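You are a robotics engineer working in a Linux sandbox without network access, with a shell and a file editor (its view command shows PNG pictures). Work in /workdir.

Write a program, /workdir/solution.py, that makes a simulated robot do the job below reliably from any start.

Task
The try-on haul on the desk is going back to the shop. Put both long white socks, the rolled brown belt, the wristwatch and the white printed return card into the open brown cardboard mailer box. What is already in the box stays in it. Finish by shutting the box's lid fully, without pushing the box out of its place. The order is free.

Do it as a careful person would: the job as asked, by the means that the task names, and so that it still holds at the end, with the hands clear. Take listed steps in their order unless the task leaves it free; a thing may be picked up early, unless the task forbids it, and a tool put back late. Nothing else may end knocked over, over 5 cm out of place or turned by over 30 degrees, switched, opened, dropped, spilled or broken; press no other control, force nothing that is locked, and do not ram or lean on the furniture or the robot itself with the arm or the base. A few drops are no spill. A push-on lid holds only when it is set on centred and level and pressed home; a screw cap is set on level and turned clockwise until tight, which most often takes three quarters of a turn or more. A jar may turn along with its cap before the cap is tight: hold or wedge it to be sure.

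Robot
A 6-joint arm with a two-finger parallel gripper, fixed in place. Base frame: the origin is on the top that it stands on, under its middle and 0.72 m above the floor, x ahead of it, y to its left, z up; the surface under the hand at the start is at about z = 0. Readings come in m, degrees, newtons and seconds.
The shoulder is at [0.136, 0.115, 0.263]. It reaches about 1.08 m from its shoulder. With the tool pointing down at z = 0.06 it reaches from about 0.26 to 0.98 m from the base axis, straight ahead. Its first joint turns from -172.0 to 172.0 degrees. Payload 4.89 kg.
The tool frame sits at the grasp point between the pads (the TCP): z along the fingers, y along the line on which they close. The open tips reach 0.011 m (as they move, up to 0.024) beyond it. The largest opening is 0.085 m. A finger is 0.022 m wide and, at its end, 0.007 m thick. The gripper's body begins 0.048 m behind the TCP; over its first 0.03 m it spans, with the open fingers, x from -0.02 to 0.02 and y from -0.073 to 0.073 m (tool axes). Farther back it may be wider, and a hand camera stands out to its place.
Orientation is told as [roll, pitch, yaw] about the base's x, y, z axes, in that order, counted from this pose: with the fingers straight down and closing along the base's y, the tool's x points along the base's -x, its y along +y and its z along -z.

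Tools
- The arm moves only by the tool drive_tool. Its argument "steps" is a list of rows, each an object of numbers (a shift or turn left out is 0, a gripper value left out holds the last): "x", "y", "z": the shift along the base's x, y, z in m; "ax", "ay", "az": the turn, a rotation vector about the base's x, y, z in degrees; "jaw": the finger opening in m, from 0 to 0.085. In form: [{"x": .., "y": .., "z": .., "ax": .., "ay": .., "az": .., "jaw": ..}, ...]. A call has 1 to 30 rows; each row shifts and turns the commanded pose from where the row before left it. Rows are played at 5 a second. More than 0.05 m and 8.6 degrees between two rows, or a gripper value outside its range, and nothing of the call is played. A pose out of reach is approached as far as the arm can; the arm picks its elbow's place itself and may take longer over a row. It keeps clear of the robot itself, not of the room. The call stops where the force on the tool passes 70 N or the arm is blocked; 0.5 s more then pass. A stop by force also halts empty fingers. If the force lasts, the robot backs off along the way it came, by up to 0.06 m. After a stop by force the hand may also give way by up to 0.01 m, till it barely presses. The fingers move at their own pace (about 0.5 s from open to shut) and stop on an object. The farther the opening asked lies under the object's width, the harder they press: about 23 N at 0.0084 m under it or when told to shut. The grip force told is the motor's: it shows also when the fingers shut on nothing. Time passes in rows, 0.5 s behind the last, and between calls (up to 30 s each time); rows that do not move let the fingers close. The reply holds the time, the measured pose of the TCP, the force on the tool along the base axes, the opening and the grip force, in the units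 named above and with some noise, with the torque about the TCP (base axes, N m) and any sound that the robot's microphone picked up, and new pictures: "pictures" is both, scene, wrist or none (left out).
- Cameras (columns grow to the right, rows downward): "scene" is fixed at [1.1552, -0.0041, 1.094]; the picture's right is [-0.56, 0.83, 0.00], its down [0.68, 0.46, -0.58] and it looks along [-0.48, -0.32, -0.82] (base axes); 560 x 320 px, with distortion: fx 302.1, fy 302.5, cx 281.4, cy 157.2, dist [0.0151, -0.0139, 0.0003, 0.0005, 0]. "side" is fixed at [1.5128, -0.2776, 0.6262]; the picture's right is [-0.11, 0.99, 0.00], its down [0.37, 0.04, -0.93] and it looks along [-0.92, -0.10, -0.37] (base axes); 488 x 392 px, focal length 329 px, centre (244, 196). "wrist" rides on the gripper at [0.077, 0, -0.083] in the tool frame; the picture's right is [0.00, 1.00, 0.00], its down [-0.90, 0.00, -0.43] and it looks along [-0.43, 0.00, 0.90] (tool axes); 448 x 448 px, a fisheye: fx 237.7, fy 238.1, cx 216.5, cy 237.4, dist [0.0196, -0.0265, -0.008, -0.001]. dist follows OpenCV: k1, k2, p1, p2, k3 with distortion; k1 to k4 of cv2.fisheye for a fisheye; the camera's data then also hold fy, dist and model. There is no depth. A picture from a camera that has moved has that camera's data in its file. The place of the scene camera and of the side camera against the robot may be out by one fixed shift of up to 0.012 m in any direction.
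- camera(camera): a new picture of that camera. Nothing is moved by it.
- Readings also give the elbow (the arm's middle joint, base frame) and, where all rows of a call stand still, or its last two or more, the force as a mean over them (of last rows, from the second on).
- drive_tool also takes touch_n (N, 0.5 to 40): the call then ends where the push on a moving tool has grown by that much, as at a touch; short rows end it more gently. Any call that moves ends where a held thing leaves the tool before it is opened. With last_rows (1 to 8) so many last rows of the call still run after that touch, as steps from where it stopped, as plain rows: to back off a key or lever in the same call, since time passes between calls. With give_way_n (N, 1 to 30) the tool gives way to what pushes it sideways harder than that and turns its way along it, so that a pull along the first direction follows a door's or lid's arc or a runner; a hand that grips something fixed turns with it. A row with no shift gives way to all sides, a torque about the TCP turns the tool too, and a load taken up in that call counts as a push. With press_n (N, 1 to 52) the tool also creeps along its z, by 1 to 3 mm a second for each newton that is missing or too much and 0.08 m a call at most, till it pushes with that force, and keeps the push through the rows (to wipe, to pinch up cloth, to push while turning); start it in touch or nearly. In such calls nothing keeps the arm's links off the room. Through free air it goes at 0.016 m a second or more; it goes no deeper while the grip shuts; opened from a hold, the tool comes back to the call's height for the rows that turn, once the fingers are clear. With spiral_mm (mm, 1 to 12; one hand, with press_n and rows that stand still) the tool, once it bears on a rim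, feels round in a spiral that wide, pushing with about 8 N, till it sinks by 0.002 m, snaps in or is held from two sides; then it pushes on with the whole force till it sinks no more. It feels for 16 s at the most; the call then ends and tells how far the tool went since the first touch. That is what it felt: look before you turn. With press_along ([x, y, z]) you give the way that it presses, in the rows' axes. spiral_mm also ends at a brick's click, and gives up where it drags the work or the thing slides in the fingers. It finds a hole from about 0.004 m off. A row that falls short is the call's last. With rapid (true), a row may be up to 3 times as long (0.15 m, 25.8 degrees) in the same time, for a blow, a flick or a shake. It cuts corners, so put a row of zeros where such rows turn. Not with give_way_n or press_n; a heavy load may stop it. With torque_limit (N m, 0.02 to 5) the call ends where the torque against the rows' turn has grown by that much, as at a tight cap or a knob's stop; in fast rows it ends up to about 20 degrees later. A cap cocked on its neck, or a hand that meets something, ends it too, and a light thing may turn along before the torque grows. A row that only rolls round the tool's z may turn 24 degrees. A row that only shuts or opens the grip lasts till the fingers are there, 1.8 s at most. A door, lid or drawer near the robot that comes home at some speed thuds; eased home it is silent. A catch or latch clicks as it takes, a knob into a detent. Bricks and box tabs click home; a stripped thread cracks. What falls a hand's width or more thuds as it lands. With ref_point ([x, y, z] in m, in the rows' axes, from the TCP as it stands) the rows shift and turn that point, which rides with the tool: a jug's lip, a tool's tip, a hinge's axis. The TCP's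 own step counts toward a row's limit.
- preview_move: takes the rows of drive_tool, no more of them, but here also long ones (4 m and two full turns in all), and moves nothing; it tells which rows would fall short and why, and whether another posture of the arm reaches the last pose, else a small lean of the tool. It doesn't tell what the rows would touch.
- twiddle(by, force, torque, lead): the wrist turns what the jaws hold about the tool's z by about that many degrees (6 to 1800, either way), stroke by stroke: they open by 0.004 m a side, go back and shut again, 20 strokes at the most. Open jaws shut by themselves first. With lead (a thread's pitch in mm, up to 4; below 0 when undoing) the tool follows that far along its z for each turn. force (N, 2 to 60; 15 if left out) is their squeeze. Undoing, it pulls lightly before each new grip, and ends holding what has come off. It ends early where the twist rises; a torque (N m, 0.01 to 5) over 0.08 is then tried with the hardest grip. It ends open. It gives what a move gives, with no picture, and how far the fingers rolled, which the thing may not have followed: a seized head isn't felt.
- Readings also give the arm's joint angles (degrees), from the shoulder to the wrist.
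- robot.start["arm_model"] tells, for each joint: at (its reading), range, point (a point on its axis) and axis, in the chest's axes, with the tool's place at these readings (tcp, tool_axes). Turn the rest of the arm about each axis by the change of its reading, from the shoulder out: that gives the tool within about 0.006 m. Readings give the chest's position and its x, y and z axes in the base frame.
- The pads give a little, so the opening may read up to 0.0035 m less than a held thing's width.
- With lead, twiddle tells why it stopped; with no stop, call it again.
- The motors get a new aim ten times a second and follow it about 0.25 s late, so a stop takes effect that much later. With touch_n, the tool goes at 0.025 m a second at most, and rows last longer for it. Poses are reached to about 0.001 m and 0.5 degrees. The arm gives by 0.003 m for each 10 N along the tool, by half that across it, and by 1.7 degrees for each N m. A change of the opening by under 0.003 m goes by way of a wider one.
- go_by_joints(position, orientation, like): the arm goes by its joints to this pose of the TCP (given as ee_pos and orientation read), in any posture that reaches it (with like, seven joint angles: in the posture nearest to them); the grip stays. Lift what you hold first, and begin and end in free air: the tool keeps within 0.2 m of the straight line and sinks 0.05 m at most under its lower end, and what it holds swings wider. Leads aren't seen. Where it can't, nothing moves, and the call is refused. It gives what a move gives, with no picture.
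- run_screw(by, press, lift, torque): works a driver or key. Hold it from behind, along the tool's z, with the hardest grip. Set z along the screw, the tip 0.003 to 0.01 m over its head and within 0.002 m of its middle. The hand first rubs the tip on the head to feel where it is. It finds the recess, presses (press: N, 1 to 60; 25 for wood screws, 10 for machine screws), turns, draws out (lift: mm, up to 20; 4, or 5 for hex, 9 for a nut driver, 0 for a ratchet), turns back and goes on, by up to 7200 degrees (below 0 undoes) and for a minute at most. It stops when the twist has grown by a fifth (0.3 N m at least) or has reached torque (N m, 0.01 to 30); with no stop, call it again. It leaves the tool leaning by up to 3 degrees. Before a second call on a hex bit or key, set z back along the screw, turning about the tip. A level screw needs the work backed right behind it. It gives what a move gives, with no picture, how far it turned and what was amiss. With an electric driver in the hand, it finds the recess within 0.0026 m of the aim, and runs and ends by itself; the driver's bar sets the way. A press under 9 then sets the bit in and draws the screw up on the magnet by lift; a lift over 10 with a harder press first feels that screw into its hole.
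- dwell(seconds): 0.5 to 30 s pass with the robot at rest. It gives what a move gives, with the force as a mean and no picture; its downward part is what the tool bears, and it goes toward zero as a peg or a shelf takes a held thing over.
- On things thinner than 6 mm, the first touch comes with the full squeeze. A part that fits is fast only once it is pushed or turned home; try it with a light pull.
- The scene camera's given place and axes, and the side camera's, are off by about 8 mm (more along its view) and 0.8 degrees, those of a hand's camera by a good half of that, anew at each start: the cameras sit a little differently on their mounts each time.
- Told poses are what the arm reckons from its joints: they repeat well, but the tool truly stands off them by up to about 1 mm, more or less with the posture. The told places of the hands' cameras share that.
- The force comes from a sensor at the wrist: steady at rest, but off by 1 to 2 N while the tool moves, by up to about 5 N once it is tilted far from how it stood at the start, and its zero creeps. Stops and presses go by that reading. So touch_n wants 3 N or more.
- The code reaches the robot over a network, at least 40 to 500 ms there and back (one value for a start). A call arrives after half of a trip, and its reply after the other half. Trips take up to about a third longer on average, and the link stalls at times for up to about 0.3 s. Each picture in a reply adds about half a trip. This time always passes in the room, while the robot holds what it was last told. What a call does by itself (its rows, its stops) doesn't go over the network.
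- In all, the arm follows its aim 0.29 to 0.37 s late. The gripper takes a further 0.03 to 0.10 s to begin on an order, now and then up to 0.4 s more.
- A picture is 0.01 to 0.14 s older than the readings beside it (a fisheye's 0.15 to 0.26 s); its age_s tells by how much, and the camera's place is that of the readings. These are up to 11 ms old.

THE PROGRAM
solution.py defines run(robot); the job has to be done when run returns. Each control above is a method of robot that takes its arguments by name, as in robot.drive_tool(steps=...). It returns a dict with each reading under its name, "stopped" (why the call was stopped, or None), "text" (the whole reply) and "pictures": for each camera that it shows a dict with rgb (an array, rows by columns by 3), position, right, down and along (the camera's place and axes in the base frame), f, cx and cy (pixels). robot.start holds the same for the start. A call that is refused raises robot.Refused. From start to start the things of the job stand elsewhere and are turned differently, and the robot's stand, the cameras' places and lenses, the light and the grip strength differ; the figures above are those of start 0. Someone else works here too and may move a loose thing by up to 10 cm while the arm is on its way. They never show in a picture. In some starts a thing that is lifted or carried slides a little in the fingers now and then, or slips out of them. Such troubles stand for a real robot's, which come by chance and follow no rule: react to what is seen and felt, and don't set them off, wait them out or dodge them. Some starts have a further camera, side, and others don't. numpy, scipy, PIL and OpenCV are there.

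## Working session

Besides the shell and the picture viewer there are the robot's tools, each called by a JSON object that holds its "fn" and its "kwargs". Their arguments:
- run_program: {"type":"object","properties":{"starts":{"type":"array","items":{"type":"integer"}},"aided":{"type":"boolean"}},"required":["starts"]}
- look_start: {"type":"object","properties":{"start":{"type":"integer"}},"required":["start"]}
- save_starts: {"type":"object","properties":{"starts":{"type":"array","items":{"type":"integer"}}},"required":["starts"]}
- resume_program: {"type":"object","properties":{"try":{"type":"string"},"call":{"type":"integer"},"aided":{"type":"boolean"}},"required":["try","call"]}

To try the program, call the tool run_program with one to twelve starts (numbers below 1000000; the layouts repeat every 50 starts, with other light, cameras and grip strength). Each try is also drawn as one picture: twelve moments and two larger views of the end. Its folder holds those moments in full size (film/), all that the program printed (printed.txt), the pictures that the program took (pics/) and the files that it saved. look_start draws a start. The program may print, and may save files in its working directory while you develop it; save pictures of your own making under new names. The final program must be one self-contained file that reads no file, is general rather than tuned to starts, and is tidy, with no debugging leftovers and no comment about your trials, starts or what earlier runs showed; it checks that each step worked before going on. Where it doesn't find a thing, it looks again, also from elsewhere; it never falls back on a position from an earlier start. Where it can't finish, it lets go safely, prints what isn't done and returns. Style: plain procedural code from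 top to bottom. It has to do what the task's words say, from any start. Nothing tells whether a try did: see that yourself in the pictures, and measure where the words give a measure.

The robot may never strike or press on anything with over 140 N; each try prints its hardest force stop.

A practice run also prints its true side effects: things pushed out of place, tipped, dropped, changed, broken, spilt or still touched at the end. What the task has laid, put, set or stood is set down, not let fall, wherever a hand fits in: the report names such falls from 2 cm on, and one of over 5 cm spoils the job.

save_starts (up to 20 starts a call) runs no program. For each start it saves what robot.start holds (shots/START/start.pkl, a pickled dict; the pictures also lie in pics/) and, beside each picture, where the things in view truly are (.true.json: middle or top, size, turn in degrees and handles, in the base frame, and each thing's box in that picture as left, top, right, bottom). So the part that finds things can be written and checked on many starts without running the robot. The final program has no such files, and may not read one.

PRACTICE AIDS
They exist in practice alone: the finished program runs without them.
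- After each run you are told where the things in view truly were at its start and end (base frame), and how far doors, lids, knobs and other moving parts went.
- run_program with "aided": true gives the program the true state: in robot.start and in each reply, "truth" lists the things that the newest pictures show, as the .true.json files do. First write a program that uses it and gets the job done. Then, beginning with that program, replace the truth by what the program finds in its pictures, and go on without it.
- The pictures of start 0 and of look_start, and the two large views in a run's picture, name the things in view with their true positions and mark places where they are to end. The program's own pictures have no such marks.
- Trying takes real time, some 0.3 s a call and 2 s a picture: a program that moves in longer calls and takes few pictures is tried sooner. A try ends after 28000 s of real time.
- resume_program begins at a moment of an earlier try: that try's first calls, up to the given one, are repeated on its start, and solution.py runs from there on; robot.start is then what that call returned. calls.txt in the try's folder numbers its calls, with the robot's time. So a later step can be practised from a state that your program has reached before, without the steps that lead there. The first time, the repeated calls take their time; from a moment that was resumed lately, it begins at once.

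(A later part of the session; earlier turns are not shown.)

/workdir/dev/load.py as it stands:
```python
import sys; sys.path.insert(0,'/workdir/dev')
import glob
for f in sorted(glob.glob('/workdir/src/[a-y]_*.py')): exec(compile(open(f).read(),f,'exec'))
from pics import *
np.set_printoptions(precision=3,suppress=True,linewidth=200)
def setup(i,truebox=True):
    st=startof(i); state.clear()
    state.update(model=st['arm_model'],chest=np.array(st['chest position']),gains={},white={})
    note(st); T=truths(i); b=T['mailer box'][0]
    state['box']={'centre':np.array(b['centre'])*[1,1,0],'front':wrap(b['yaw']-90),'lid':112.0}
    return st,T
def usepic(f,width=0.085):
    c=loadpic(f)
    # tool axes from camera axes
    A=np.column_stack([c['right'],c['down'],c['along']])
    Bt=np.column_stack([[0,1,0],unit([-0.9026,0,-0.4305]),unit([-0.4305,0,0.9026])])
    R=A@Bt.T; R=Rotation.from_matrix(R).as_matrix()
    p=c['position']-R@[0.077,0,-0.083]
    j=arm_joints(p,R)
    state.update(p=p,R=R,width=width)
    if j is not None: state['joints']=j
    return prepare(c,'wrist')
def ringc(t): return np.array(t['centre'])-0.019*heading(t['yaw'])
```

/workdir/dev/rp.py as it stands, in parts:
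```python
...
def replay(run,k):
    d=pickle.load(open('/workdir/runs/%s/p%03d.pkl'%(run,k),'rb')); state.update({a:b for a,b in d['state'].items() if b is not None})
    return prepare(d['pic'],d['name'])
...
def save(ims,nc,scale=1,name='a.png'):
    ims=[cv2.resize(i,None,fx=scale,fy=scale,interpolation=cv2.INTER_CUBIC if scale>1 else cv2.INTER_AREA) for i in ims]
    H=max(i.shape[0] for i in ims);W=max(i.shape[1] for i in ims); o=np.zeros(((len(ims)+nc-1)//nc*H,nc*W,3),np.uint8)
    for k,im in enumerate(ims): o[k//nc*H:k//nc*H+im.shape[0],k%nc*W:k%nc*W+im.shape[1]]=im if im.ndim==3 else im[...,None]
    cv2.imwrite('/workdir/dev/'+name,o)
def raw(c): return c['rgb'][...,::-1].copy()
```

```bash
cd /workdir && cat src/e_pack.py
```

```text
# ---------------------------------------------------------------- room in the box

def patch(centre, axis, length, width):
    """Points spread over an oblong."""
    along, across = np.meshgrid(np.linspace(-length / 2, length / 2, 7), np.linspace(-width / 2, width / 2, 5))
    return centre + along.reshape(-1, 1) * axis + across.reshape(-1, 1) * np.cross(UP, axis)


def crowding(points, soft=1.0):
    """For sets of points: the part that is not on the box's bare floor or the dark garment; white counts as `soft`."""
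    view = top_view(state['inside'], state['box']['centre'], 0.28, BED + 0.012, 0.004, inside=True)
    r, _, b = cv2.split(view['colour'])
    white = cv2.dilate(cv2.morphologyEx(np.uint8(pale(view, 0.25)), cv2.MORPH_OPEN, disc(view, 0.008)), disc(view, 0.006))
    bare = is_cardboard(view['colour']) | (b > 1.25 * r)
    hard = cv2.morphologyEx(np.uint8(view['seen'] & ~bare & (white == 0)), cv2.MORPH_OPEN, disc(view, 0.004))
    taken = np.maximum(cv2.dilate(hard, disc(view, 0.012)), soft * white)
    taken[(np.abs(in_box_frame(view['points'])[..., :2]) > (BOX_X - 0.02, BOX_Y - 0.02)).any(-1)] = 1
    return sample(view, taken, points, 1).mean(-1)


def box_spots():
    return np.array([box_point(x, y, BED) for x in np.arange(-0.14, 0.15, 0.01) for y in np.arange(-0.12, 0.125, 0.01)])


def within_reach(p, R):
    wrist = p - 0.24 * R[:, 2]
    return np.hypot(wrist[..., 0], wrist[..., 1]) < 1.0


def check_hold(kind):
    least, most = HELD_WIDTH[kind]
    if not least < state['width'] < most:
        raise Mishap('the fingers do not hold it (opening %.4f)' % state['width'])
    state['lifted'] = True


def close_fingers():
    play([{'jaw': float(width)} for width in np.linspace(state['width'], 0, 6)[1:]] + [{}])


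def lower_until_touch(p, expected):
    """Lower the hand until it, or what it holds, rests on something; an early touch is felt for twice."""
    for _ in range(2):
        if not move(p, step=0.005, touch=4) or state['p'][2] < expected + 0.008:
            return


# ---------------------------------------------------------------- the belt and the watch

def tips_at(aim, R, width, height):
    """The TCP on the tool's axis through `aim` that has the lowest corner of a fingertip at this height."""
    lowest = -tip_reach(width) * R[2, 2] + 0.011 * abs(R[2, 0]) + (width / 2 + 0.006) * abs(R[2, 1])
    return aim + R[:, 2] * (height + lowest - aim[2]) / R[2, 2]


def rigid_poses(kind, thing, R):
    """The TCP for the last look, above the grip and at the grip: on the belt's buckle or across the watch's case."""
    aim, clear = thing['p'] + 0.021 * UP, HEIGHT[kind] + 0.012
    last_look = tips_at(aim, R, OPEN, clear)
    if kind == 'belt':
        aim = aim + thing['buckle'] + (0.026 + 0.014 * abs(R[:, 2] @ thing['axis'])) * thing['axis']
    return last_look, tips_at(aim, R, APPROACH[kind], clear), tips_at(aim, R, APPROACH[kind] - 0.025, 0.004)


def footprint(kind, thing):
    """Points under the thing and under the fingers that hold it, counted from its middle."""
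    if kind == 'belt':
        return np.vstack([patch(np.zeros(3), thing['axis'], 0.08, 0.08),
                          patch(thing['buckle'] + 0.024 * thing['axis'], thing['axis'], 0.03, 0.05)])
    return np.vstack([patch(np.zeros(3), thing['axis'], 0.09, 0.04), patch(np.zeros(3), thing['axis'], 0.025, 0.08)])


def best_landing(kind, points, offset, R):
    """Where in the box a held thing can be set down level: cost, TCP and tool axes."""
    spots, turns = box_spots(), [turn(UP, angle) for angle in range(0, 360, 15)]
    cost = 0.3 * crowding(np.array([spots[:, None] + points @ about.T for about in turns]))
    cost += np.linalg.norm(spots - box_point(*WANTED[kind], BED), axis=1)
    cost += [np.where(within_reach(spots + about @ offset, about @ R), 0, 9) for about in turns]
    for index in np.argsort(cost, axis=None)[:300]:
        k, spot = np.unravel_index(index, cost.shape)
        p, axes = spots[spot] + turns[k] @ offset, turns[k] @ R
        if usable(p - 0.015 * UP, axes, RELEASE[kind]) and usable(at_height(p, CARRY), axes, RELEASE[kind]):
            return cost[k, spot], p, axes
    return None


def plan_rigid(kind, thing):
    """The hand's axes for the grip, and the landing, that need the least lean and meet the fewest things."""
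    plans = []
    for lean in (0, 8, 16, 24, 32):
        if plans and min(plan[0] for plan in plans) < 0.015 + 0.001 * lean:
            break
        choices = [hand(s * thing['axis'], lean, turn(UP, angle) @ thing['axis'])
                   for s in (1, -1) for angle in range(0, 360 if lean else 1, 30)]
        for R in sorted(choices, key=lambda R: abs(R[2, 1]) - 0.01 * R[:, 0] @ state['R'][:, 0]):
            last_look, above, grip = rigid_poses(kind, thing, R)
            stops = (grip, APPROACH[kind]), (last_look, OPEN), (grip + LIFT * UP, APPROACH[kind])
            if within_reach(grip, R) and all(usable(p, R, width, 0.01) for p, width in stops):
                level = Rotation.align_vectors([at_height(R[:, 1], 0)], [R[:, 1]])[0].as_matrix()
                landing = best_landing(kind, footprint(kind, thing), level @ (grip - thing['p']), level @ R)
                if landing:
                    plans.append((landing[0] + 0.001 * lean + 0.2 * abs(R[2, 1]), R, landing[1], landing[2]))
                break
    return min(plans, key=lambda plan: plan[0])[1:] if plans else None


def draw_clear(kind, thing):
    """Press the fingertips on a thing that lies where it cannot be gripped, and slide it towards the open desk."""
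    width, top = (0.056 if kind == 'belt' else 0.0), thing['p'] + HEIGHT[kind] * UP
    way = 0.07 * unit(box_point(-0.22, 0.37, 0) - thing['p'])
    for angle in range(0, 360, 30):
        R = least_lean([top + 0.02 * UP, top + 0.05 * UP, top + 0.02 * UP + way], heading(angle), width)
        if R is not None:
            p = tips_at(top, R, width, top[2])
            travel(p + 0.03 * UP, R, width)
            if move(p - 0.01 * UP, R, step=0.004, touch=3):
                play([{}] * 2 + rows_through([(state['p'] + way, R, None)], 0.01), press_n=6, press_along=[0, 0, -1])
            return


def look_closely(kind, thing, R):
    """Find the thing again with the open fingers just above it."""
    p = rigid_poses(kind, thing, R)[0]
    travel(p + 0.025 * UP, R, OPEN)
    if move(p, R, step=0.005, touch=8):
        raise Mishap('the fingers met something above it')
    found = FINDERS[kind](look(), thing['p'], 0.15)
    seen = nearest([one for one in found if one['score'] > 0.7 * SURE[kind]], thing['p'])
    if seen is None or radius(seen['p'] - thing['p']) > 0.03:
        raise Mishap('it is no longer where it was')
    return seen


def locate(kind, thing, R):
    """Look from two opposite sides, so that the error of the camera's mount cancels out."""
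    rolls = [R @ turn(UP, angle) for angle in (180, 155, -155, 130, -130)]
    rolls = [axes for axes in rolls if usable(rigid_poses(kind, thing, axes)[0], axes, OPEN, 0.01)]
    looks = [look_closely(kind, thing, axes) for axes in rolls[:1] + [R]]
    return {**max(looks, key=lambda seen: seen['score']), 'p': np.mean([seen['p'] for seen in looks], 0)}


def take(kind, thing, R):
    """Lower the fingers round the thing, a little aside if one of them comes down on it, and close them."""
    _, above, grip = rigid_poses(kind, thing, R)
    along, across = thing['axis'], np.cross(UP, thing['axis'])
    for shift in (0 * along, 0.006 * along, 0.003 * along + 0.007 * across, 0.003 * along - 0.007 * across):
        move(above + shift, R, APPROACH[kind], step=0.03)
        if not move(grip + shift, R, step=0.005, touch=5) or state['p'][2] < grip[2] + 0.005:
            close_fingers()
            check_hold(kind)
            state['way back'] = [(state['p'] + LIFT * UP, R, None), (state['p'], R, None), (state['p'], R, RELEASE[kind])]
            return
    raise Mishap('a finger comes down on something')


def carry_to_wall(middle):
    """Lift the thing a little and keep it that low up to the box's wall."""
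    p, R = state['p'] + LIFT * UP, state['R']
    way = box_point(*np.clip(in_box_frame(middle), (-BOX_X, -BOX_Y, 0), (BOX_X, BOX_Y, 0))) - at_height(middle, 0)
    stops = [p + distance * unit(way) for distance in np.arange(0.02, radius(way) - 0.09, 0.02)]
    stops = list(takewhile(lambda stop: usable(stop, R, state['width'], 0.03), stops))
    play(rows_through([(stop, R, None) for stop in [p] + stops], 0.0201))


def pack_rigid(kind, thing):
    """Take the belt or the watch, carry it over the wall and set it down by touch."""
    for _ in range(3):
        plan = plan_rigid(kind, thing)
        if plan is None:
            draw_clear(kind, thing)
            raise Mishap('it lay where the hand cannot grip it')
        R, landing, landing_axes = plan
        before, thing = thing, locate(kind, thing, R)
        if abs(thing['axis'] @ before['axis']) > 0.985:
            break
    take(kind, thing, R)
    carry_to_wall(thing['p'])
    check_hold(kind)
    travel(at_height(landing, CARRY), landing_axes, step=0.03, height=CARRY)
    move(landing + 0.045 * UP, landing_axes, step=0.02)
    lower_until_touch(landing - (BED + 0.005) * UP, landing[2])
    check_hold(kind)
    state['way back'] = None
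    set_fingers(RELEASE[kind])
    move(state['p'] - 0.05 * landing_axes[:, 2], step=0.02)


# ---------------------------------------------------------------- the socks

def sock_lane(bend, hang):
    """Poses that lay a hanging sock flat along the box, drawing it towards the robot; its ends lie `bend` aside."""
    along, front = box_axes(state['box'])[:, :2].T
    lanes = np.arange(-0.105, 0.11, 0.015)
    cost = crowding(np.array([patch(box_point(-0.03, y, 0), along, 0.2, 0.08) for y in lanes])) + 1.2 * lanes
    fold = 0.7 * (hang - HANG)
    way = (fold, hang + 0.14), (fold, hang + 0.03), (0, HANG + 0.02), (0.09, 0.1), (0.17, 0.055)
    for lane in lanes[np.argsort(cost)] + 0.02 * bend:
        for x in np.arange(0.1, 0.0, -0.02):
            points = [box_point(x - back, lane, z) for back, z in way]
            axes = list(takewhile(lambda R: R is not None, (least_lean([p], -front, 0.04) for p in points)))
            if len(axes) == len(points):
                return [(p, R, None) for p, R in zip(points, axes)]
    raise Mishap('no place was found for it in the box')


def sock_grip(sock):
    """Where and how to pinch: at the middle and along the sock if that can be reached, else as near to it as can be."""
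    across = np.cross(UP, sock['axis'])
    across = across if (sock['line'].mean(0) - sock['p']) @ across >= 0 else -across
    others = sorted(sock['line'][4:-4:3], key=lambda p: radius(p - sock['p']))
    for p in [sock['p']] + [at_height(p, sock['p'][2]) for p in others]:
        for angle in (0, 180, 45, 225, -45, 135, 90, 270):
            R = least_lean([p + (0.03 if p[2] > 0 else 0.012) * UP], turn(UP, angle) @ across, OPEN)
            if R is not None:
                return p, R, np.cos(np.radians(angle))
    raise Mishap('no grip was found that the arm can reach')


def raised(p, height, facing):
    """A pose at this height over p, leaning or further from the base if need be."""
    for shift in np.arange(0, 0.25, 0.04):
        q = at_height(p + shift * unit(at_height(p, 0)), height)
        R = least_lean([q], facing, 0.01)
        if R is not None:
            return q, R, None
    raise Mishap('it cannot be lifted there')


def pinch_cloth(point, R):
    """Press the open fingertips on the cloth and sweep them together just above the surface under it."""
    low = tips_at(point, R, OPEN, point[2] + 0.002)
    move(low, R, step=0.005, touch=12)
    height = point[2] + max(state['p'][2] - low[2], 0.002)
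    play(rows_through([(tips_at(point, R, width, height), R, width) for width in np.linspace(OPEN, 0, 6)]) + [{}])


def pack_sock(_, sock):
    """Pinch a fold across the sock's middle, lift it clear and lay it down doubled."""
    p, R, bend = sock_grip(sock)
    hang = HANG if sock['length'] > 0.3 and radius(p - sock['p']) < 0.01 else SOCK_LENGTH
    lift = [raised(p, height, -R[:, 0]) for height in (HANG, hang + 0.14)]
    lane = sock_lane(bend, hang)
    travel(p + 0.055 * UP, R, OPEN)
    views = [top_view(camera, p, 0.09, p[2] + SOCK_H, 0.003) for camera in (sock['camera'], look())]
    both = views[0]['seen'] & views[1]['seen']
    if p[2] == 0 and (pale(views[0], 0.25) != pale(views[1], 0.25))[both].sum() > 0.2 * both.sum():
        raise Mishap('it is no longer where it was')
    pinch_cloth(p, R)
    check_hold('sock')
    state['way back'] = [lift[0], (state['p'] + 0.02 * UP, R, None)]
    play(rows_through(lift, 0.03))
    check_hold('sock')
    travel(*lane[0], step=0.03)
    play([{}] * 2 + rows_through(lane[1:], 0.02))
    check_hold('sock')
    state['way back'] = None
    set_fingers(0.04)
    move(state['p'] + 0.12 * UP, step=0.03)
```

```bash
cd /workdir && cat src/f_card.py src/g_lid.py src/z_run.py; cat dev/build.sh dev/dbg.py dev/inject.py dev/rp.py dev/ed.py dev/reg.py
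```

```text
# ---------------------------------------------------------------- the card

def pinch_pose(edge_point, inward):
    """The level hand with its fingertips above and below the part of the card that overhangs the desk."""
    for side in (1, -1):
        R = hand(side * np.cross(UP, inward), 88, inward)
        p = edge_point - 0.042 * inward - 0.001 * UP
        if all(usable(q, R, 0.04) for q in (p, p - 0.07 * inward, p - 0.07 * inward + 0.15 * UP, p + 0.25 * UP)):
            return p, R
    return None


def card_route(card):
    """The clearest way to slide the card to the desk's edge: a point to pass and the edge where it is to overhang."""
    edge, camera = None, None
    for spot in desk_spots():
        camera = view_of(spot, 0.32)
        edge = desk_edge(camera, spot, 0.4)
        if edge:
            break
    else:
        raise Mishap("the desk's edge was not found")
    out, along = edge['out'], np.cross(UP, edge['out'])
    foot = card['p'] + ((edge['p'] - card['p']) @ out) * out
    views = [top_view(one, (card['p'] + foot) / 2, 0.5, 0.0, 0.004) for one in (camera, card['camera'])]
    view = views[0]
    clear = (views[0]['seen'] & is_desk(views[0]['colour'])) | (views[1]['seen'] & is_desk(views[1]['colour']))
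    blocked = (views[0]['seen'] | views[1]['seen']) & ~clear & ((view['points'] - foot) @ out < -0.015)
    blocked &= np.linalg.norm(view['points'] - card['p'], axis=-1) > 0.082
    blocked = cv2.morphologyEx(np.uint8(blocked), cv2.MORPH_OPEN, np.ones((2, 2), np.uint8)) > 0
    blocked |= (np.abs(in_box_frame(view['points'])[..., :2]) < (BOX_X + 0.03, BOX_Y + 0.03)).all(-1)
    room = cv2.distanceTransform(np.uint8(~blocked), cv2.DIST_L2, 5) * view['pitch']
    routes = []
    for shift in np.arange(-0.24, 0.25, 0.02):
        goal = foot + shift * along
        for aside in np.arange(-0.15, 0.16, 0.03):
            via = card['p'] + 0.3 * (foot - card['p']) + aside * along
            way = np.vstack([np.linspace(card['p'], via, 12), np.linspace(via, goal, 28)])
            tight = np.maximum(0.1 - sample(view, room, way), 0)
            routes.append((1000 * np.mean(tight ** 2) + 0.1 * (abs(shift) + abs(aside)), via, goal))
    for _, via, goal in sorted(routes, key=lambda route: route[0])[:120]:
        if pinch_pose(goal, -out) and usable(goal + 0.023 * UP, hand(out), 0.035):
            return via, {'p': goal, 'out': out}
    raise Mishap('no place was found at the edge where the arm can take it')


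def card_from_above(p, facing):
    """Hold the open hand just over the card and find it again."""
    travel(at_height(p, 0.06), hand(facing), OPEN, height=0.1)
    camera = look()
    card = nearest([card for card in find_cards(camera, p, 0.17) if card['score'] > 0.7], p)
    if card is None or radius(card['p'] - p) > 0.03:
        raise Mishap('it is no longer where it was')
    card['axis'] = card['axis'] * np.sign(card['axis'] @ facing)
    return card, camera


def slide_card(card, stops):
    """Press two fingertips on the card and take it through the stops, each a middle and a direction."""
    poses = [(middle - 0.012 * axis + tip_reach(0.035) * UP, hand(axis), None)
             for middle, axis in [(card['p'], card['axis'])] + stops]
    move(poses[0][0] + 0.008 * UP, poses[0][1], 0.035, step=0.02)
    if not move(poses[0][0] - 0.008 * UP, poses[0][1], step=0.002, touch=3) or state['p'][2] > poses[0][0][2] + 0.005:
        raise Mishap('the fingertips did not come down on it')
    rows = rows_through([(at_height(p, state['p'][2]), R, None) for p, R, _ in poses[1:]], 0.02, 6)
    play([{}] * 2 + rows, press_n=6)
    play([{'z': 0.004}] * 3)


def card_landing():
    """Where the card's far edge is to touch down in the box, with nothing hard under the card or the hand."""
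    along, front = box_axes(state['box'])[:, :2].T
    spots = box_spots()
    cost = crowding(spots[:, None] + patch(-0.03 * along, along, CARD_L + 0.07, CARD_W), soft=0.05)
    cost += np.linalg.norm(spots - box_point(*WANTED['card'], BED), axis=1)
    for spot in spots[np.argsort(cost)[:200]]:
        far_edge = spot + CARD_L / 2 * along
        for side in (1, -1):
            poses = laying_poses(far_edge, along, side * np.cross(UP, along))
            if all(usable(p, R, width or 0.002, 0.008) for p, R, width in poses[:2] + poses[-3:]):
                return poses
    raise Mishap('no place was found for it in the box')


def laying_poses(far_edge, along, facing):
    """The far edge touches first; then the fingers open, and the lower one lets the near end down."""
    R = hand(facing, 52, along)
    start = far_edge - (CARD_L - 0.007) * R[:, 2]
    poses = [(at_height(start, 0.23), R, None), (start + 0.03 * UP, R, None), (start, R, None)]
    for lean, width, slope, distance in ((52, 0.014, 38, 0.097), (46, 0.03, 31, 0.102), (38, 0.045, 22, 0.108),
                                         (32, 0.05, 14, 0.114), (28, 0.05, 9, 0.122), (28, 0.05, 8, 0.138)):
        R = hand(facing, lean, along)
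        tip = far_edge + distance * (np.sin(np.radians(slope)) * UP - np.cos(np.radians(slope)) * along)
        poses.append((tip - tip_reach(width) * R[:, 2] + width / 2 * R[:, 1] * np.sign(R[2, 1]), R, width))
    return poses + [(poses[-1][0] + 0.1 * UP, R, 0.05)]


def pack_card(_, card):
    """Slide the card until it overhangs the desk's edge, pinch it there and lay it in the box."""
    laying = card_landing()
    via, edge = card_route(card)
    out = edge['out']
    turns = sorted((wrap(azimuth(s * card['axis']) - azimuth(out)) for s in (1, -1)), key=abs)
    turns = [angle for angle in turns if all(usable(at_height(p, 0.03), hand(turn(UP, angle * k) @ out), OPEN)
                                             for p, k in ((card['p'], 1), (via, 1), ((via + edge['p']) / 2, 0.5)))]
    if not turns:
        raise Mishap('no grip was found that the arm can reach')
    card = card_from_above(card['p'], turn(UP, turns[0]) @ out)[0]
    short = edge['p'] - (CARD_L / 2 + 0.025) * out
    if radius(short - card['p']) > 0.2:
        slide_card(card, [(via, card['axis']), (0.45 * via + 0.55 * short, out), (short, out)])
    else:
        slide_card(card, [(short, out)])
    aim = short
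    for _ in range(5):
        card, camera = card_from_above(aim, out)
        seen = desk_edge(camera, aim, 0.2)
        if seen and seen['out'] @ out > 0.99:
            edge['p'] = edge['p'] + ((seen['p'] - edge['p']) @ out) * out
        aim = edge['p'] - (CARD_L / 2 - OVERHANG) * out
        if abs((card['p'] - aim) @ out) < 0.005 and card['axis'] @ out > 0.996:
            break
        slide_card(card, [(aim, out)])
    else:
        raise Mishap('it does not follow the fingertips')
    pinch = pinch_pose(card['p'] + (CARD_L / 2 - OVERHANG) * card['axis'], -card['axis'])
    if pinch is None:
        raise Mishap('no grip was found that the arm can reach')
    p, R = pinch
    travel(p + 0.07 * out, R, 0.04)
    if move(p, R, step=0.005, touch=6):
        move(p + 0.07 * out)
        raise Mishap("the fingers met something at the desk's edge")
    close_fingers()
    if state['width'] < HELD_WIDTH['card'][0]:
        play(rows_through([(p, R, 0.04), (p + 0.07 * out, R, None)], 0.015))
        raise Mishap('the fingers missed it')
    state['way back'] = [(p + 0.06 * UP, R, None), (p, R, None), (p, R, 0.04), (p + 0.07 * out, R, None)]
    check_hold('card')
    play(rows_through([(p + 0.035 * UP, R, None), (p + 0.1 * UP - 0.05 * out, R, None)], 0.015))
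    check_hold('card')
    travel(*laying[0], step=0.03, height=0.23)
    move(*laying[1], step=0.02)
    check_hold('card')
    state['way back'] = None
    play(rows_through(laying[2:-1], 0.008, 4))
    move(*laying[-1], step=0.02)


# ---------------------------------------------------------------- the lid

def lid_pose(angle, x):
    """The open hand pointing along the hinge, with the lid's side edge and its flap between the fingers."""
    axes = box_axes(state['box'])
    along, outward, top = (axes @ lid_axes(angle)).T
    z = unit(along - 0.5 * outward[2] * outward - 0.25 * max(top[2], 0) * top)
    y = -unit(top - z * (top @ z)) * np.linalg.det(axes)
    return box_point(*HINGE) + x * along + 0.29 * outward - 0.02 * top, np.column_stack([np.cross(y, z), y, z])


def let_lid_down():
    """Line the fingers up with the lid's edge, lead it round its hinge and slip them out just above the wall."""
    beside, within = -BOX_X - 0.1, -BOX_X + 0.028
    for _ in range(3):
        angle = state['box']['lid']
        travel(*lid_pose(angle, beside), OPEN)
        state['box']['lid'] = lid_angle(look(), np.arange(angle - 15, angle + 15, 0.5))
        if abs(state['box']['lid'] - angle) < 2:
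            break
    angle = state['box']['lid']
    move(*lid_pose(angle, -BOX_X - 0.04), step=0.02)
    if move(*lid_pose(angle, within), step=0.005, touch=4):
        move(*lid_pose(angle, beside), step=0.02)
        raise Mishap("the fingers met the lid's edge")
    try:
        play(rows_through([lid_pose(a, within) + (None,) for a in np.linspace(angle, 16, int(angle / 3))[1:]]))
        state['box']['lid'] = 0.0
    finally:
        move(state['p'] - 0.1 * box_axes(state['box'])[:, 0], step=0.01)


def press_lid(force):
    """Press the lid's front edge down with the fingertips; tell how high it then stands over the wall."""
    state['box']['lid'] = 0.0
    along = box_axes(state['box'])[:, 0]
    spot = box_point(-0.06, BOX_Y - 0.03, BOX_H)
    R = least_lean([spot + 0.05 * UP, spot + 0.15 * UP], along, 0.0)
    if R is None:
        raise Mishap('its front edge is out of reach')
    p = tips_at(spot, R, 0.0, BOX_H)
    travel(p + 0.08 * UP, R, 0.0, height=0.26)
    move(p - 0.01 * UP, R, step=0.004, touch=force)
    gap = state['p'][2] - p[2]
    move(p + 0.12 * UP, R)
    return gap


def shut_lid():
    """Let the lid down, see that it is down and feel that it is home."""
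    for force in (6, 6, 12, 18):
        try:
            view_lid()
            if state['box']['lid'] > 25:
                let_lid_down()
            elif press_lid(force) < 0.007:
                return True
        except Mishap as mishap:
            print('the lid: %s' % mishap)
    return False


# ---------------------------------------------------------------- the job

LEAST_AREA = {'sock': 0.005, 'belt': 0.0015, 'watch': 0.0006, 'card': 0.0015}
PACKERS = {'sock': pack_sock, 'belt': pack_rigid, 'watch': pack_rigid, 'card': pack_card}


def let_go():
    """Put back whatever the hand still holds, open it and lift it."""
    way_back, state['way back'] = state['way back'], None
    try:
        if way_back and state['width'] > HELD_WIDTH['card'][0]:
            travel(*way_back[0], step=0.03, height=max(state['p'][2], CARRY))
            play(rows_through(way_back[1:], 0.01))
        set_fingers(min(state['width'] + 0.025, OPEN))
        move(at_height(state['p'], max(state['p'][2], CARRY)), step=0.03)
    except Mishap as mishap:
        print('while letting go: %s' % mishap)


def arrived(kind, before):
    """Look into the box: does it hold something of this size that the picture `before` did not show?"""
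    views = [top_view(camera, state['box']['centre'], 0.28, BED + 0.015, 0.003, True) for camera in (before, view_inside())]
    both = views[0]['seen'] & views[1]['seen']
    old, new = (np.log(cv2.GaussianBlur(view['colour'], (0, 0), 1.0) + 0.05) for view in views)
    changed = both & (np.abs(new - old - np.median((new - old)[both], 0)).max(-1) > 0.35)
    area = cv2.morphologyEx(np.uint8(changed), cv2.MORPH_OPEN, disc(views[0], 0.004)).sum() * views[0]['pitch'] ** 2
    return area > LEAST_AREA[kind]


def pack(kind):
    """Put one thing into the box, finding it anew after each mishap. Tell where it is in the end."""
    hints, before, draped = [], state['inside'], None
    state['lifted'] = False
    for attempt in range(8):
        thing = draped or seek(kind, hints)
        if thing is None:
            return 'nowhere to be seen'
        hints = [thing['p']]
        try:
            PACKERS[kind](kind, thing)
        except Mishap as mishap:
            print('the %s: %s' % (kind, mishap))
            hints.insert(0, state['p'])
            let_go()
        if state['lifted']:
            inside = arrived(kind, before)
            draped = draped_sock(before, state['inside']) if kind == 'sock' and attempt < 5 else None
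            if inside and not draped:
                return 'in the box'
    return 'still outside'


def run(robot):
    state.update({'robot': robot, 'model': robot.start['arm_model'], 'chest': np.array(robot.start['chest position']),
                  'gains': {}, 'white': {}, 'way back': None})
    note(robot.start)
    left = [(kind, 'still outside') for kind in ('sock', 'sock', 'belt', 'watch', 'card')]
    shut = False
    try:
        find_box()
        for _ in range(2):
            for entry in list(left):
                place = pack(entry[0])
                left.remove(entry)
                if place != 'in the box':
                    left.append((entry[0], place))
        if all(place != 'still outside' for _, place in left):
            shut = shut_lid()
    except Mishap as mishap:
        print('stopped: %s' % mishap)
        let_go()
    for kind, place in left:
        print('not done: the %s is %s' % (kind, place))
    print('the lid is shut' if shut else 'not done: the lid is not shut')
#!/bin/bash
cd /workdir; cat src/*.py > solution.py; [ "$1" = final ] || cat dev/dbg.py >> solution.py
python3 -c "import ast;ast.parse(open('solution.py').read())"; python3 -m pyflakes solution.py 2>/dev/null | grep -v redefin; wc -l solution.py


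# ---- dev log
import sys as _sys, pickle as _pickle, time as _time
np.set_printoptions(precision=3, suppress=True, linewidth=200)
_log = open('log.txt', 'w')
def _L(*a): print(*a, file=_log, flush=True)
def _bf(p): return in_box_frame(p) if 'box' in state else p
_note = note
_n = [0]
def note(reply):
    r = _note(reply)
    f = _sys._getframe(1); names = []
    while f and len(names) < 6:
        if f.f_code.co_name not in ('play', 'move', 'w', '_wrapped'): names.append('%s:%d' % (f.f_code.co_name, f.f_lineno))
        f = f.f_back
    _L('#%d' % _n[0], r['time'], _bf(state['p']), 'tilt %.0f' % np.degrees(np.arccos(np.clip(-state['R'][2, 2], -1, 1))), 'F', r['contact_force'], 'w', r['width'], names[:2], (r.get('stopped') or '')[:110])
    _n[0] += 1
    return r
_prepare = prepare
_k = [0]
def prepare(picture, name):
    c = _prepare(picture, name)
    _k[0] += 1
    _L('  pic', _k[0], name, 'white %.0f' % state['white'].get(name, 0))
    _pickle.dump({'pic': {k: v for k, v in picture.items()}, 'name': name, 'state': {k: state.get(k) for k in ('p', 'R', 'width', 'joints', 'box', 'gains', 'white', 'model', 'chest')}}, open('p%03d.pkl' % _k[0], 'wb'))
    if name == 'wrist' and _k[0] > 2: _n[0] += 1
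    return c
def _wrap(name, fn):
    def w(*a, **k):
        r = fn(*a, **k)
        _L('   ', name, [(_bf(t['p'])[:2], round(float(t['score']), 3), round(azimuth(t['axis'] @ box_axes(state['box'])))) for t in r])
        return r
    return w
for _kind in list(FINDERS): FINDERS[_kind] = _wrap(_kind, FINDERS[_kind])
find_cards = FINDERS['card']
_fit = fit_box
def fit_box(cameras, box, size, least, fit_lid=False):
    r = _fit(cameras, box, size, least, fit_lid)
    if least < 0.01: _L('    box %.2f' % r[0], r[1]['centre'][:2], round(r[1]['front'], 1), r[1]['lid'])
    return r
_edge = desk_edge
def desk_edge(*a):
    r = _edge(*a)
    _L('    edge', r and (_bf(r['p'])[:2], round(azimuth(r['out'] @ box_axes(state['box'])), 1)))
    return r


# ---- dev: forced drops
_play = play
_done = set()
_rng = np.random.default_rng()
def play(rows, touch=None, **options):
    f = _sys._getframe(1)
    if f.f_code.co_name == 'travel' and f.f_back.f_code.co_name.startswith('pack_') and state['way back'] is not None:
        kind = f.f_back.f_locals.get('kind') or f.f_back.f_code.co_name[5:]
        key = (kind, id(f.f_back.f_back.f_locals['before']))
        if key not in _done and kind in DROP:
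            _done.add(key)
            pos = state['p'] + np.cumsum([[r['x'], r['y'], r['z']] for r in rows], 0)
            q = in_box_frame(pos); out = np.maximum(np.abs(q[:, 0]) - BOX_X, np.abs(q[:, 1]) - BOX_Y)
            want = _rng.uniform(*DROP[kind])
            n = int(np.argmax(out < want)) if (out < want).any() else len(rows) - 1
            n = max(n, 3)
            _play(rows[:n])
            _play([{'jaw': min(state['width'] + 0.025, OPEN)}, {}])
            raise Mishap('dropped at %s' % in_box_frame(state['p']).round(2))
    return _play(rows, touch, **options)
DROP = {'sock': (-0.02, 0.12), 'belt': (-0.03, 0.1), 'watch': (-0.01, 0.08), 'card': (0.0, 0.25)}
from load import *
import pickle
def replay(run,k):
    d=pickle.load(open('/workdir/runs/%s/p%03d.pkl'%(run,k),'rb')); state.update({a:b for a,b in d['state'].items() if b is not None})
    return prepare(d['pic'],d['name'])
def img(view): return np.uint8(np.clip(view['colour'][...,::-1],0,1)*255*np.where(view['seen'],1,0.5)[...,None])
def save(ims,nc,scale=1,name='a.png'):
    ims=[cv2.resize(i,None,fx=scale,fy=scale,interpolation=cv2.INTER_CUBIC if scale>1 else cv2.INTER_AREA) for i in ims]
    H=max(i.shape[0] for i in ims);W=max(i.shape[1] for i in ims); o=np.zeros(((len(ims)+nc-1)//nc*H,nc*W,3),np.uint8)
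    for k,im in enumerate(ims): o[k//nc*H:k//nc*H+im.shape[0],k%nc*W:k%nc*W+im.shape[1]]=im if im.ndim==3 else im[...,None]
    cv2.imwrite('/workdir/dev/'+name,o)
def raw(c): return c['rgb'][...,::-1].copy()
def sub(f,a,b):
    p='/workdir/src/'+f; s=open(p).read(); assert s.count(a)==1,(f,s.count(a),a); open(p,'w').write(s.replace(a,b))
def func(f,name,new):
    """replace a top-level function"""
    import re
    p='/workdir/src/'+f; s=open(p).read()
    m=re.search(r'^def %s\(.*?(?=^\n\n\S|\Z)'%name,s,re.S|re.M); assert m,name
    open(p,'w').write(s[:m.start()]+new.strip('\n')+'\n'+s[m.end():] if new else s[:m.start()]+s[m.end()+2:])
from rp import *
import sys,glob,re
kind=sys.argv[1]
for run in sys.argv[2:]:
    out=[]
    for f in sorted(glob.glob('/workdir/runs/%s/p0*.pkl'%run))[2:]:
        k=int(f[-7:-4]); c=replay(run,k)
        if 'model' not in c or state['R'][2,2]>-0.7 or state['width']<0.08: continue
        z=state['p'][2]
        aim=state['p']-state['R'][:,2]*z/state['R'][2,2]
        r=FINDERS[kind](c,aim,0.17) if z<0.2 else FINDERS[kind](c,at_height(c['position']+0.3*c['along'],0),0.6)
        out+=['%d@%.2f(%.2f,%.2f)=%.2f'%(k,z,*in_box_frame(t['p'])[:2],t['score']) for t in r]
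    print(run,' '.join(out))
```

```bash
cd /workdir && ls runs | tail -20; cat runs/016_start8/printed.txt; grep -n "" runs/016_start8/log.txt | sed -n '/card/,$p' | head -120 | cut -c1-220
```

```text
012_start2
012_start5
012_start7
013_start7
014_start54
014_start7
015_start1
015_start10
015_start3
015_start4
015_start6
015_start7
015_start8
015_start9
016_start11
016_start12
016_start13
016_start14
016_start4
016_start8
the sock: dropped at [-0.29  0.04  0.36]
the sock: dropped at [-0.2  -0.03  0.38]
the belt: dropped at [-0.07  0.24  0.17]
the watch: dropped at [-0.22  0.25  0.18]
the card: stopped in row 2: the held thing left the tool; the commanded pose is now the measured one
the card: it is no longer where it was
the card: it is no longer where it was
the card: it is no longer where it was
the card: no grip was found that the arm can reach
the card: no grip was found that the arm can reach
the card: no grip was found that the arm can reach
the card: no grip was found that the arm can reach
the card: no grip was found that the arm can reach
the card: no grip was found that the arm can reach
the card: no grip was found that the arm can reach
the card: no grip was found that the arm can reach
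the card: no grip was found that the arm can reach
the card: no grip was found that the arm can reach
the card: no grip was found that the arm can reach
the card: no grip was found that the arm can reach
not done: the watch is nowhere to be seen
not done: the card is still outside
not done: the lid is not shut
218:    card [(array([-0.37, -0.16]), 1.475, 3)]
219:#175 373.0 [-0.371 -0.161  0.18 ] tilt 0 F [0.2, 0.0, 0.3] w 0.0848 ['travel:283', 'view_of:740'] 
220:#176 374.1 [-0.37 -0.16  0.18] tilt 0 F [-0.2, 0.4, 0.0] w 0.0848 ['look:388', 'view_of:741'] 
221:  pic 38 wrist white 177
222:    card [(array([-0.366, -0.156]), 1.465, 3)]
223:#178 379.2 [-0.357  0.282  0.313] tilt 12 F [0.0, 0.5, -0.4] w 0.0848 ['travel:283', 'view_of:740'] 
224:#179 380.4 [-0.357  0.282  0.312] tilt 12 F [0.2, 0.4, 0.2] w 0.0848 ['look:388', 'view_of:741'] 
225:  pic 39 wrist white 215
226:    edge (array([-0.487,  0.513]), np.float64(90.4))
227:#181 384.6 [-0.365 -0.156  0.06 ] tilt 0 F [0.0, 0.2, 0.2] w 0.0848 ['travel:283', 'card_from_above:1135'] 
228:#182 385.7 [-0.365 -0.156  0.06 ] tilt 0 F [-0.2, 0.0, -0.1] w 0.0848 ['look:388', 'card_from_above:1136'] 
229:  pic 40 wrist white 199
230:    card [(array([-0.366, -0.159]), 1.451, 2)]
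231:#184 387.4 [-0.378 -0.16   0.031] tilt 0 F [0.2, -0.2, 0.3] w 0.0355 ['slide_card:1148', 'pack_card:1197'] 
232:#185 389.4 [-0.378 -0.159  0.024] tilt 0 F [-0.3, 0.1, 0.5] w 0.0355 ['slide_card:1149', 'pack_card:1197'] stopped in row 6: the force on the tool changed by as much as was asked; the commanded pose now lies on the r
233:#186 396.6 [-0.369  0.28   0.024] tilt 0 F [1.5, -0.4, 5.2] w 0.0352 ['slide_card:1152', 'pack_card:1197'] 
234:#187 398.9 [-0.369  0.413  0.024] tilt 0 F [1.3, -1.1, 5.6] w 0.0352 ['slide_card:1152', 'pack_card:1197'] 
235:#188 400.4 [-0.37   0.414  0.034] tilt 0 F [0.2, 0.3, -0.3] w 0.0355 ['slide_card:1153', 'pack_card:1197'] 
236:#189 401.5 [-0.371  0.424  0.06 ] tilt 0 F [0.4, 0.2, 0.0] w 0.0851 ['travel:283', 'card_from_above:1135'] 
237:#190 402.6 [-0.371  0.424  0.06 ] tilt 0 F [0.4, 0.0, 0.0] w 0.0851 ['look:388', 'card_from_above:1136'] 
238:  pic 41 wrist white 260
239:    card [(array([-0.367,  0.424]), 1.447, 90)]
240:    edge (array([-0.372,  0.516]), np.float64(90.8))
241:#192 404.3 [-0.367  0.413  0.031] tilt 1 F [0.1, 0.2, -0.1] w 0.0349 ['slide_card:1148', 'pack_card:1209'] 
242:#193 406.3 [-0.366  0.412  0.024] tilt 0 F [0.3, 0.2, 0.1] w 0.0349 ['slide_card:1149', 'pack_card:1209'] stopped in row 6: the force on the tool changed by as much as was asked; the commanded pose now lies on the ro
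243:#194 408.4 [-0.371  0.49   0.024] tilt 0 F [-0.1, -0.3, 1.3] w 0.0349 ['slide_card:1152', 'pack_card:1209'] 
244:#195 409.9 [-0.371  0.49   0.035] tilt 0 F [0.0, -0.2, 0.0] w 0.0349 ['slide_card:1153', 'pack_card:1209'] 
245:#196 411.6 [-0.371  0.502  0.06 ] tilt 0 F [0.5, 0.5, -0.3] w 0.0851 ['travel:283', 'card_from_above:1135'] 
246:#197 412.7 [-0.371  0.502  0.06 ] tilt 0 F [0.3, 0.2, -0.2] w 0.0851 ['look:388', 'card_from_above:1136'] 
247:  pic 42 wrist white 253
248:    card [(array([-0.381,  0.492]), 1.444, 93)]
249:    edge (array([-0.396,  0.514]), np.float64(90.4))
250:#199 414.3 [-0.38   0.481  0.031] tilt 0 F [0.0, 0.3, 0.0] w 0.0352 ['slide_card:1148', 'pack_card:1209'] 
251:#200 416.3 [-0.38   0.481  0.024] tilt 0 F [-0.1, 0.0, 0.3] w 0.0352 ['slide_card:1149', 'pack_card:1209'] stopped in row 6: the force on the tool changed by as much as was asked; the commanded pose now lies on the r
252:#201 417.9 [-0.37   0.488  0.025] tilt 0 F [1.0, 1.3, 2.6] w 0.0352 ['slide_card:1152', 'pack_card:1209'] 
253:#202 419.0 [-0.37   0.488  0.024] tilt 0 F [0.1, 0.3, 0.7] w 0.0352 ['slide_card:1153', 'pack_card:1209'] stopped in row 2: the held thing left the tool; the commanded pose is now the measured one
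254:#203 420.5 [-0.37   0.488  0.024] tilt 0 F [0.7, 0.1, 0.1] w 0.0605 ['set_fingers:235', 'let_go:1311'] 
255:#204 422.4 [-0.37   0.488  0.171] tilt 0 F [-0.2, 0.1, -0.6] w 0.0605 ['let_go:1312', 'pack:1341'] 
256:#205 424.4 [-0.369  0.488  0.179] tilt 0 F [0.0, -0.2, -0.1] w 0.0851 ['travel:283', 'view_of:740'] 
257:#206 425.5 [-0.369  0.488  0.179] tilt 0 F [0.0, 0.0, -0.3] w 0.0851 ['look:388', 'view_of:741'] 
258:  pic 43 wrist white 232
259:    card [(array([-0.389,  0.491]), 1.458, 90)]
260:#208 428.1 [-0.356  0.282  0.314] tilt 12 F [0.1, 0.9, -0.2] w 0.0851 ['travel:283', 'view_of:740'] 
261:#209 429.1 [-0.356  0.283  0.313] tilt 12 F [-0.1, 0.5, -0.1] w 0.0851 ['look:388', 'view_of:741'] 
262:  pic 44 wrist white 204
263:    edge (array([-0.506,  0.513]), np.float64(90.4))
264:#211 432.3 [-0.389  0.491  0.06 ] tilt 0 F [0.2, 0.2, 0.5] w 0.0851 ['travel:283', 'card_from_above:1135'] 
265:#212 433.3 [-0.389  0.491  0.06 ] tilt 0 F [0.0, 0.0, -0.3] w 0.0851 ['look:388', 'card_from_above:1136'] 
266:  pic 45 wrist white 246
267:    card [(array([-0.391,  0.494]), 1.449, 92)]
268:#214 435.1 [-0.39   0.481  0.032] tilt 0 F [-0.3, 0.1, 0.1] w 0.0349 ['slide_card:1148', 'pack_card:1199'] 
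269:#215 437.0 [-0.39   0.482  0.024] tilt 0 F [-0.2, 0.0, 1.5] w 0.0349 ['slide_card:1149', 'pack_card:1199'] stopped in row 6: the force on the tool changed by as much as was asked; the commanded pose now lies on the r
270:#216 439.1 [-0.39   0.414  0.025] tilt 0 F [0.3, 0.6, 2.0] w 0.0349 ['slide_card:1152', 'pack_card:1199'] 
271:#217 440.6 [-0.389  0.414  0.035] tilt 0 F [0.0, 0.0, -0.4] w 0.0349 ['slide_card:1153', 'pack_card:1199'] 
272:#218 442.3 [-0.388  0.425  0.06 ] tilt 0 F [-0.1, 0.3, -0.7] w 0.0851 ['travel:283', 'card_from_above:1135'] 
273:#219 443.4 [-0.388  0.425  0.06 ] tilt 0 F [-0.3, 0.3, -0.8] w 0.0851 ['look:388', 'card_from_above:1136'] 
274:  pic 46 wrist white 260
275:    card []
276:#221 445.1 [-0.388  0.425  0.06 ] tilt 0 F [-0.1, 0.4, -0.1] w 0.0851 ['set_fingers:235', 'let_go:1311'] 
277:#222 446.8 [-0.389  0.425  0.17 ] tilt 0 F [-0.1, 0.5, -0.1] w 0.0851 ['let_go:1312', 'pack:1341'] 
278:#223 448.1 [-0.387  0.426  0.181] tilt 0 F [0.1, 0.1, -0.9] w 0.0851 ['travel:283', 'view_of:740'] 
279:#224 449.1 [-0.387  0.426  0.181] tilt 0 F [0.0, 0.2, -0.6] w 0.0851 ['look:388', 'view_of:741'] 
280:  pic 47 wrist white 251
281:    card [(array([-0.407,  0.427]), 1.464, 93)]
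282:#226 451.4 [-0.356  0.282  0.313] tilt 12 F [-0.3, 0.9, -0.1] w 0.0851 ['travel:283', 'view_of:740'] 
283:#227 452.5 [-0.356  0.282  0.313] tilt 12 F [-0.1, 0.7, -0.2] w 0.0851 ['look:388', 'view_of:741'] 
284:  pic 48 wrist white 217
285:    edge (array([-0.487,  0.513]), np.float64(90.4))
286:#229 455.7 [-0.407  0.428  0.06 ] tilt 0 F [-0.3, 0.1, 0.3] w 0.0851 ['travel:283', 'card_from_above:1135'] 
287:#230 456.8 [-0.407  0.427  0.06 ] tilt 0 F [0.2, 0.4, 0.3] w 0.0851 ['look:388', 'card_from_above:1136'] 
288:  pic 49 wrist white 252
289:    card [(array([-0.405,  0.429]), 1.45, 91)]
290:#232 458.4 [-0.404  0.417  0.031] tilt 0 F [0.0, 0.0, 0.1] w 0.0355 ['slide_card:1148', 'pack_card:1199'] 
291:#233 460.5 [-0.404  0.417  0.024] tilt 0 F [0.2, 0.4, 3.6] w 0.0355 ['slide_card:1149', 'pack_card:1199'] stopped in row 6: the force on the tool changed by as much as was asked; the commanded pose now lies on the ro
292:#234 462.0 [-0.407  0.413  0.025] tilt 0 F [0.9, 1.6, 1.9] w 0.0355 ['slide_card:1152', 'pack_card:1199'] 
293:#235 464.1 [-0.407  0.413  0.034] tilt 0 F [-0.1, 0.2, -0.3] w 0.0352 ['slide_card:1153', 'pack_card:1199'] 
294:#236 465.2 [-0.407  0.425  0.06 ] tilt 0 F [-0.1, -0.3, 0.0] w 0.0851 ['travel:283', 'card_from_above:1135'] 
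295:#237 466.3 [-0.407  0.425  0.06 ] tilt 0 F [-0.1, -0.1, -0.1] w 0.0851 ['look:388', 'card_from_above:1136'] 
296:  pic 50 wrist white 260
297:    card []
298:#239 467.9 [-0.407  0.425  0.06 ] tilt 0 F [-0.1, -0.2, 0.4] w 0.0851 ['set_fingers:235', 'let_go:1311'] 
299:#240 469.6 [-0.407  0.425  0.17 ] tilt 0 F [-0.3, 0.4, 0.2] w 0.0851 ['let_go:1312', 'pack:1341'] 
300:#241 470.9 [-0.407  0.425  0.18 ] tilt 1 F [0.2, 0.7, -0.8] w 0.0851 ['travel:283', 'view_of:740'] 
301:#242 472.0 [-0.407  0.426  0.179] tilt 0 F [0.2, 0.3, -0.5] w 0.0851 ['look:388', 'view_of:741'] 
302:  pic 51 wrist white 258
303:    card [(array([-0.431,  0.426]), 1.462, 94)]
304:#244 474.3 [-0.356  0.282  0.313] tilt 12 F [0.1, 0.3, 0.3] w 0.0851 ['travel:283', 'view_of:740'] 
305:#245 475.4 [-0.356  0.282  0.313] tilt 12 F [-0.1, 0.8, -0.3] w 0.0851 ['look:388', 'view_of:741'] 
306:  pic 52 wrist white 209
307:    edge (array([-0.487,  0.513]), np.float64(90.4))
308:#247 478.7 [-0.432  0.427  0.059] tilt 0 F [0.0, 0.2, 0.3] w 0.0851 ['travel:283', 'card_from_above:1135'] 
309:#248 479.8 [-0.432  0.427  0.059] tilt 0 F [-0.2, -0.1, 0.1] w 0.0851 ['look:388', 'card_from_above:1136'] 
310:  pic 53 wrist white 260
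311:    card [(array([-0.431,  0.428]), 1.454, 94)]
312:#250 481.6 [-0.43   0.416  0.031] tilt 0 F [-0.1, -0.3, 0.1] w 0.0352 ['slide_card:1148', 'pack_card:1199'] 
313:#251 483.6 [-0.43   0.416  0.024] tilt 0 F [-0.2, 0.3, 0.4] w 0.0352 ['slide_card:1149', 'pack_card:1199'] stopped in row 6: the force on the tool changed by as much as was asked; the commanded pose now lies on the r
314:#252 485.8 [-0.43   0.413  0.024] tilt 0 F [-5.4, 0.6, 41.5] w 0.0355 ['slide_card:1152', 'pack_card:1199'] 
315:#253 487.3 [-0.431  0.413  0.034] tilt 0 F [-0.4, -0.3, -0.3] w 0.0349 ['slide_card:1153', 'pack_card:1199'] 
316:#254 488.4 [-0.431  0.426  0.06 ] tilt 0 F [-0.2, 0.2, -0.4] w 0.0851 ['travel:283', 'card_from_above:1135'] 
317:#255 489.5 [-0.431  0.425  0.06 ] tilt 0 F [0.1, 0.2, -0.2] w 0.0851 ['look:388', 'card_from_above:1136'] 
318:  pic 54 wrist white 259
319:    card []
320:#257 491.2 [-0.431  0.425  0.06 ] tilt 0 F [0.4, 0.1, -0.4] w 0.0851 ['set_fingers:235', 'let_go:1311'] 
321:#258 492.9 [-0.43   0.425  0.17 ] tilt 0 F [-0.3, 0.2, -0.6] w 0.0851 ['let_go:1312', 'pack:1341'] 
322:#259 494.4 [-0.394  0.428  0.176] tilt 12 F [0.2, 0.8, -0.4] w 0.0851 ['travel:283', 'view_of:740'] 
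323:#260 495.5 [-0.394  0.428  0.176] tilt 12 F [-0.2, 0.5, -0.2] w 0.0851 ['look:388', 'view_of:741'] 
324:  pic 55 wrist white 243
325:    card [(array([-0.457,  0.427]), 1.463, 94)]
326:#262 497.8 [-0.356  0.283  0.313] tilt 12 F [0.3, 0.9, -0.2] w 0.0851 ['travel:283', 'view_of:740'] 
327:#263 498.9 [-0.356  0.283  0.313] tilt 12 F [-0.2, 0.8, -0.8] w 0.0851 ['look:388', 'view_of:741'] 
328:  pic 56 wrist white 218
329:    edge (array([-0.486,  0.513]), np.float64(90.4))
330:#265 500.6 [-0.356  0.283  0.313] tilt 12 F [0.0, 0.6, -0.5] w 0.0851 ['set_fingers:235', 'let_go:1311'] 
331:#266 501.7 [-0.356  0.283  0.313] tilt 12 F [-0.3, 0.9, 0.0] w 0.0851 ['let_go:1312', 'pack:1341'] 
332:#267 505.4 [-0.356  0.283  0.18 ] tilt 0 F [-0.4, 0.5, 0.2] w 0.0851 ['travel:283', 'view_of:740'] 
333:#268 506.5 [-0.356  0.283  0.18 ] tilt 0 F [-0.4, 0.0, -0.2] w 0.0851 ['look:388', 'view_of:741'] 
334:  pic 57 wrist white 246
335:    card []
336:#270 511.2 [-0.42   0.431  0.176] tilt 12 F [0.2, 0.2, -0.4] w 0.0851 ['travel:283', 'view_of:740'] 
337:#271 512.3 [-0.42   0.431  0.176] tilt 12 F [0.5, 0.6, -0.1] w 0.0851 ['look:388', 'view_of:741'] 
```

```bash
cd /workdir/dev && cat > t.py <<'E'
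from rp import *
ims=[]
for k in (41,42,45,46,47,49,50,54):
    c=replay('016_start8',k); ims.append(raw(c))
save(ims,4,0.9)
E
python3 t.py
```

```text
(no output)
```

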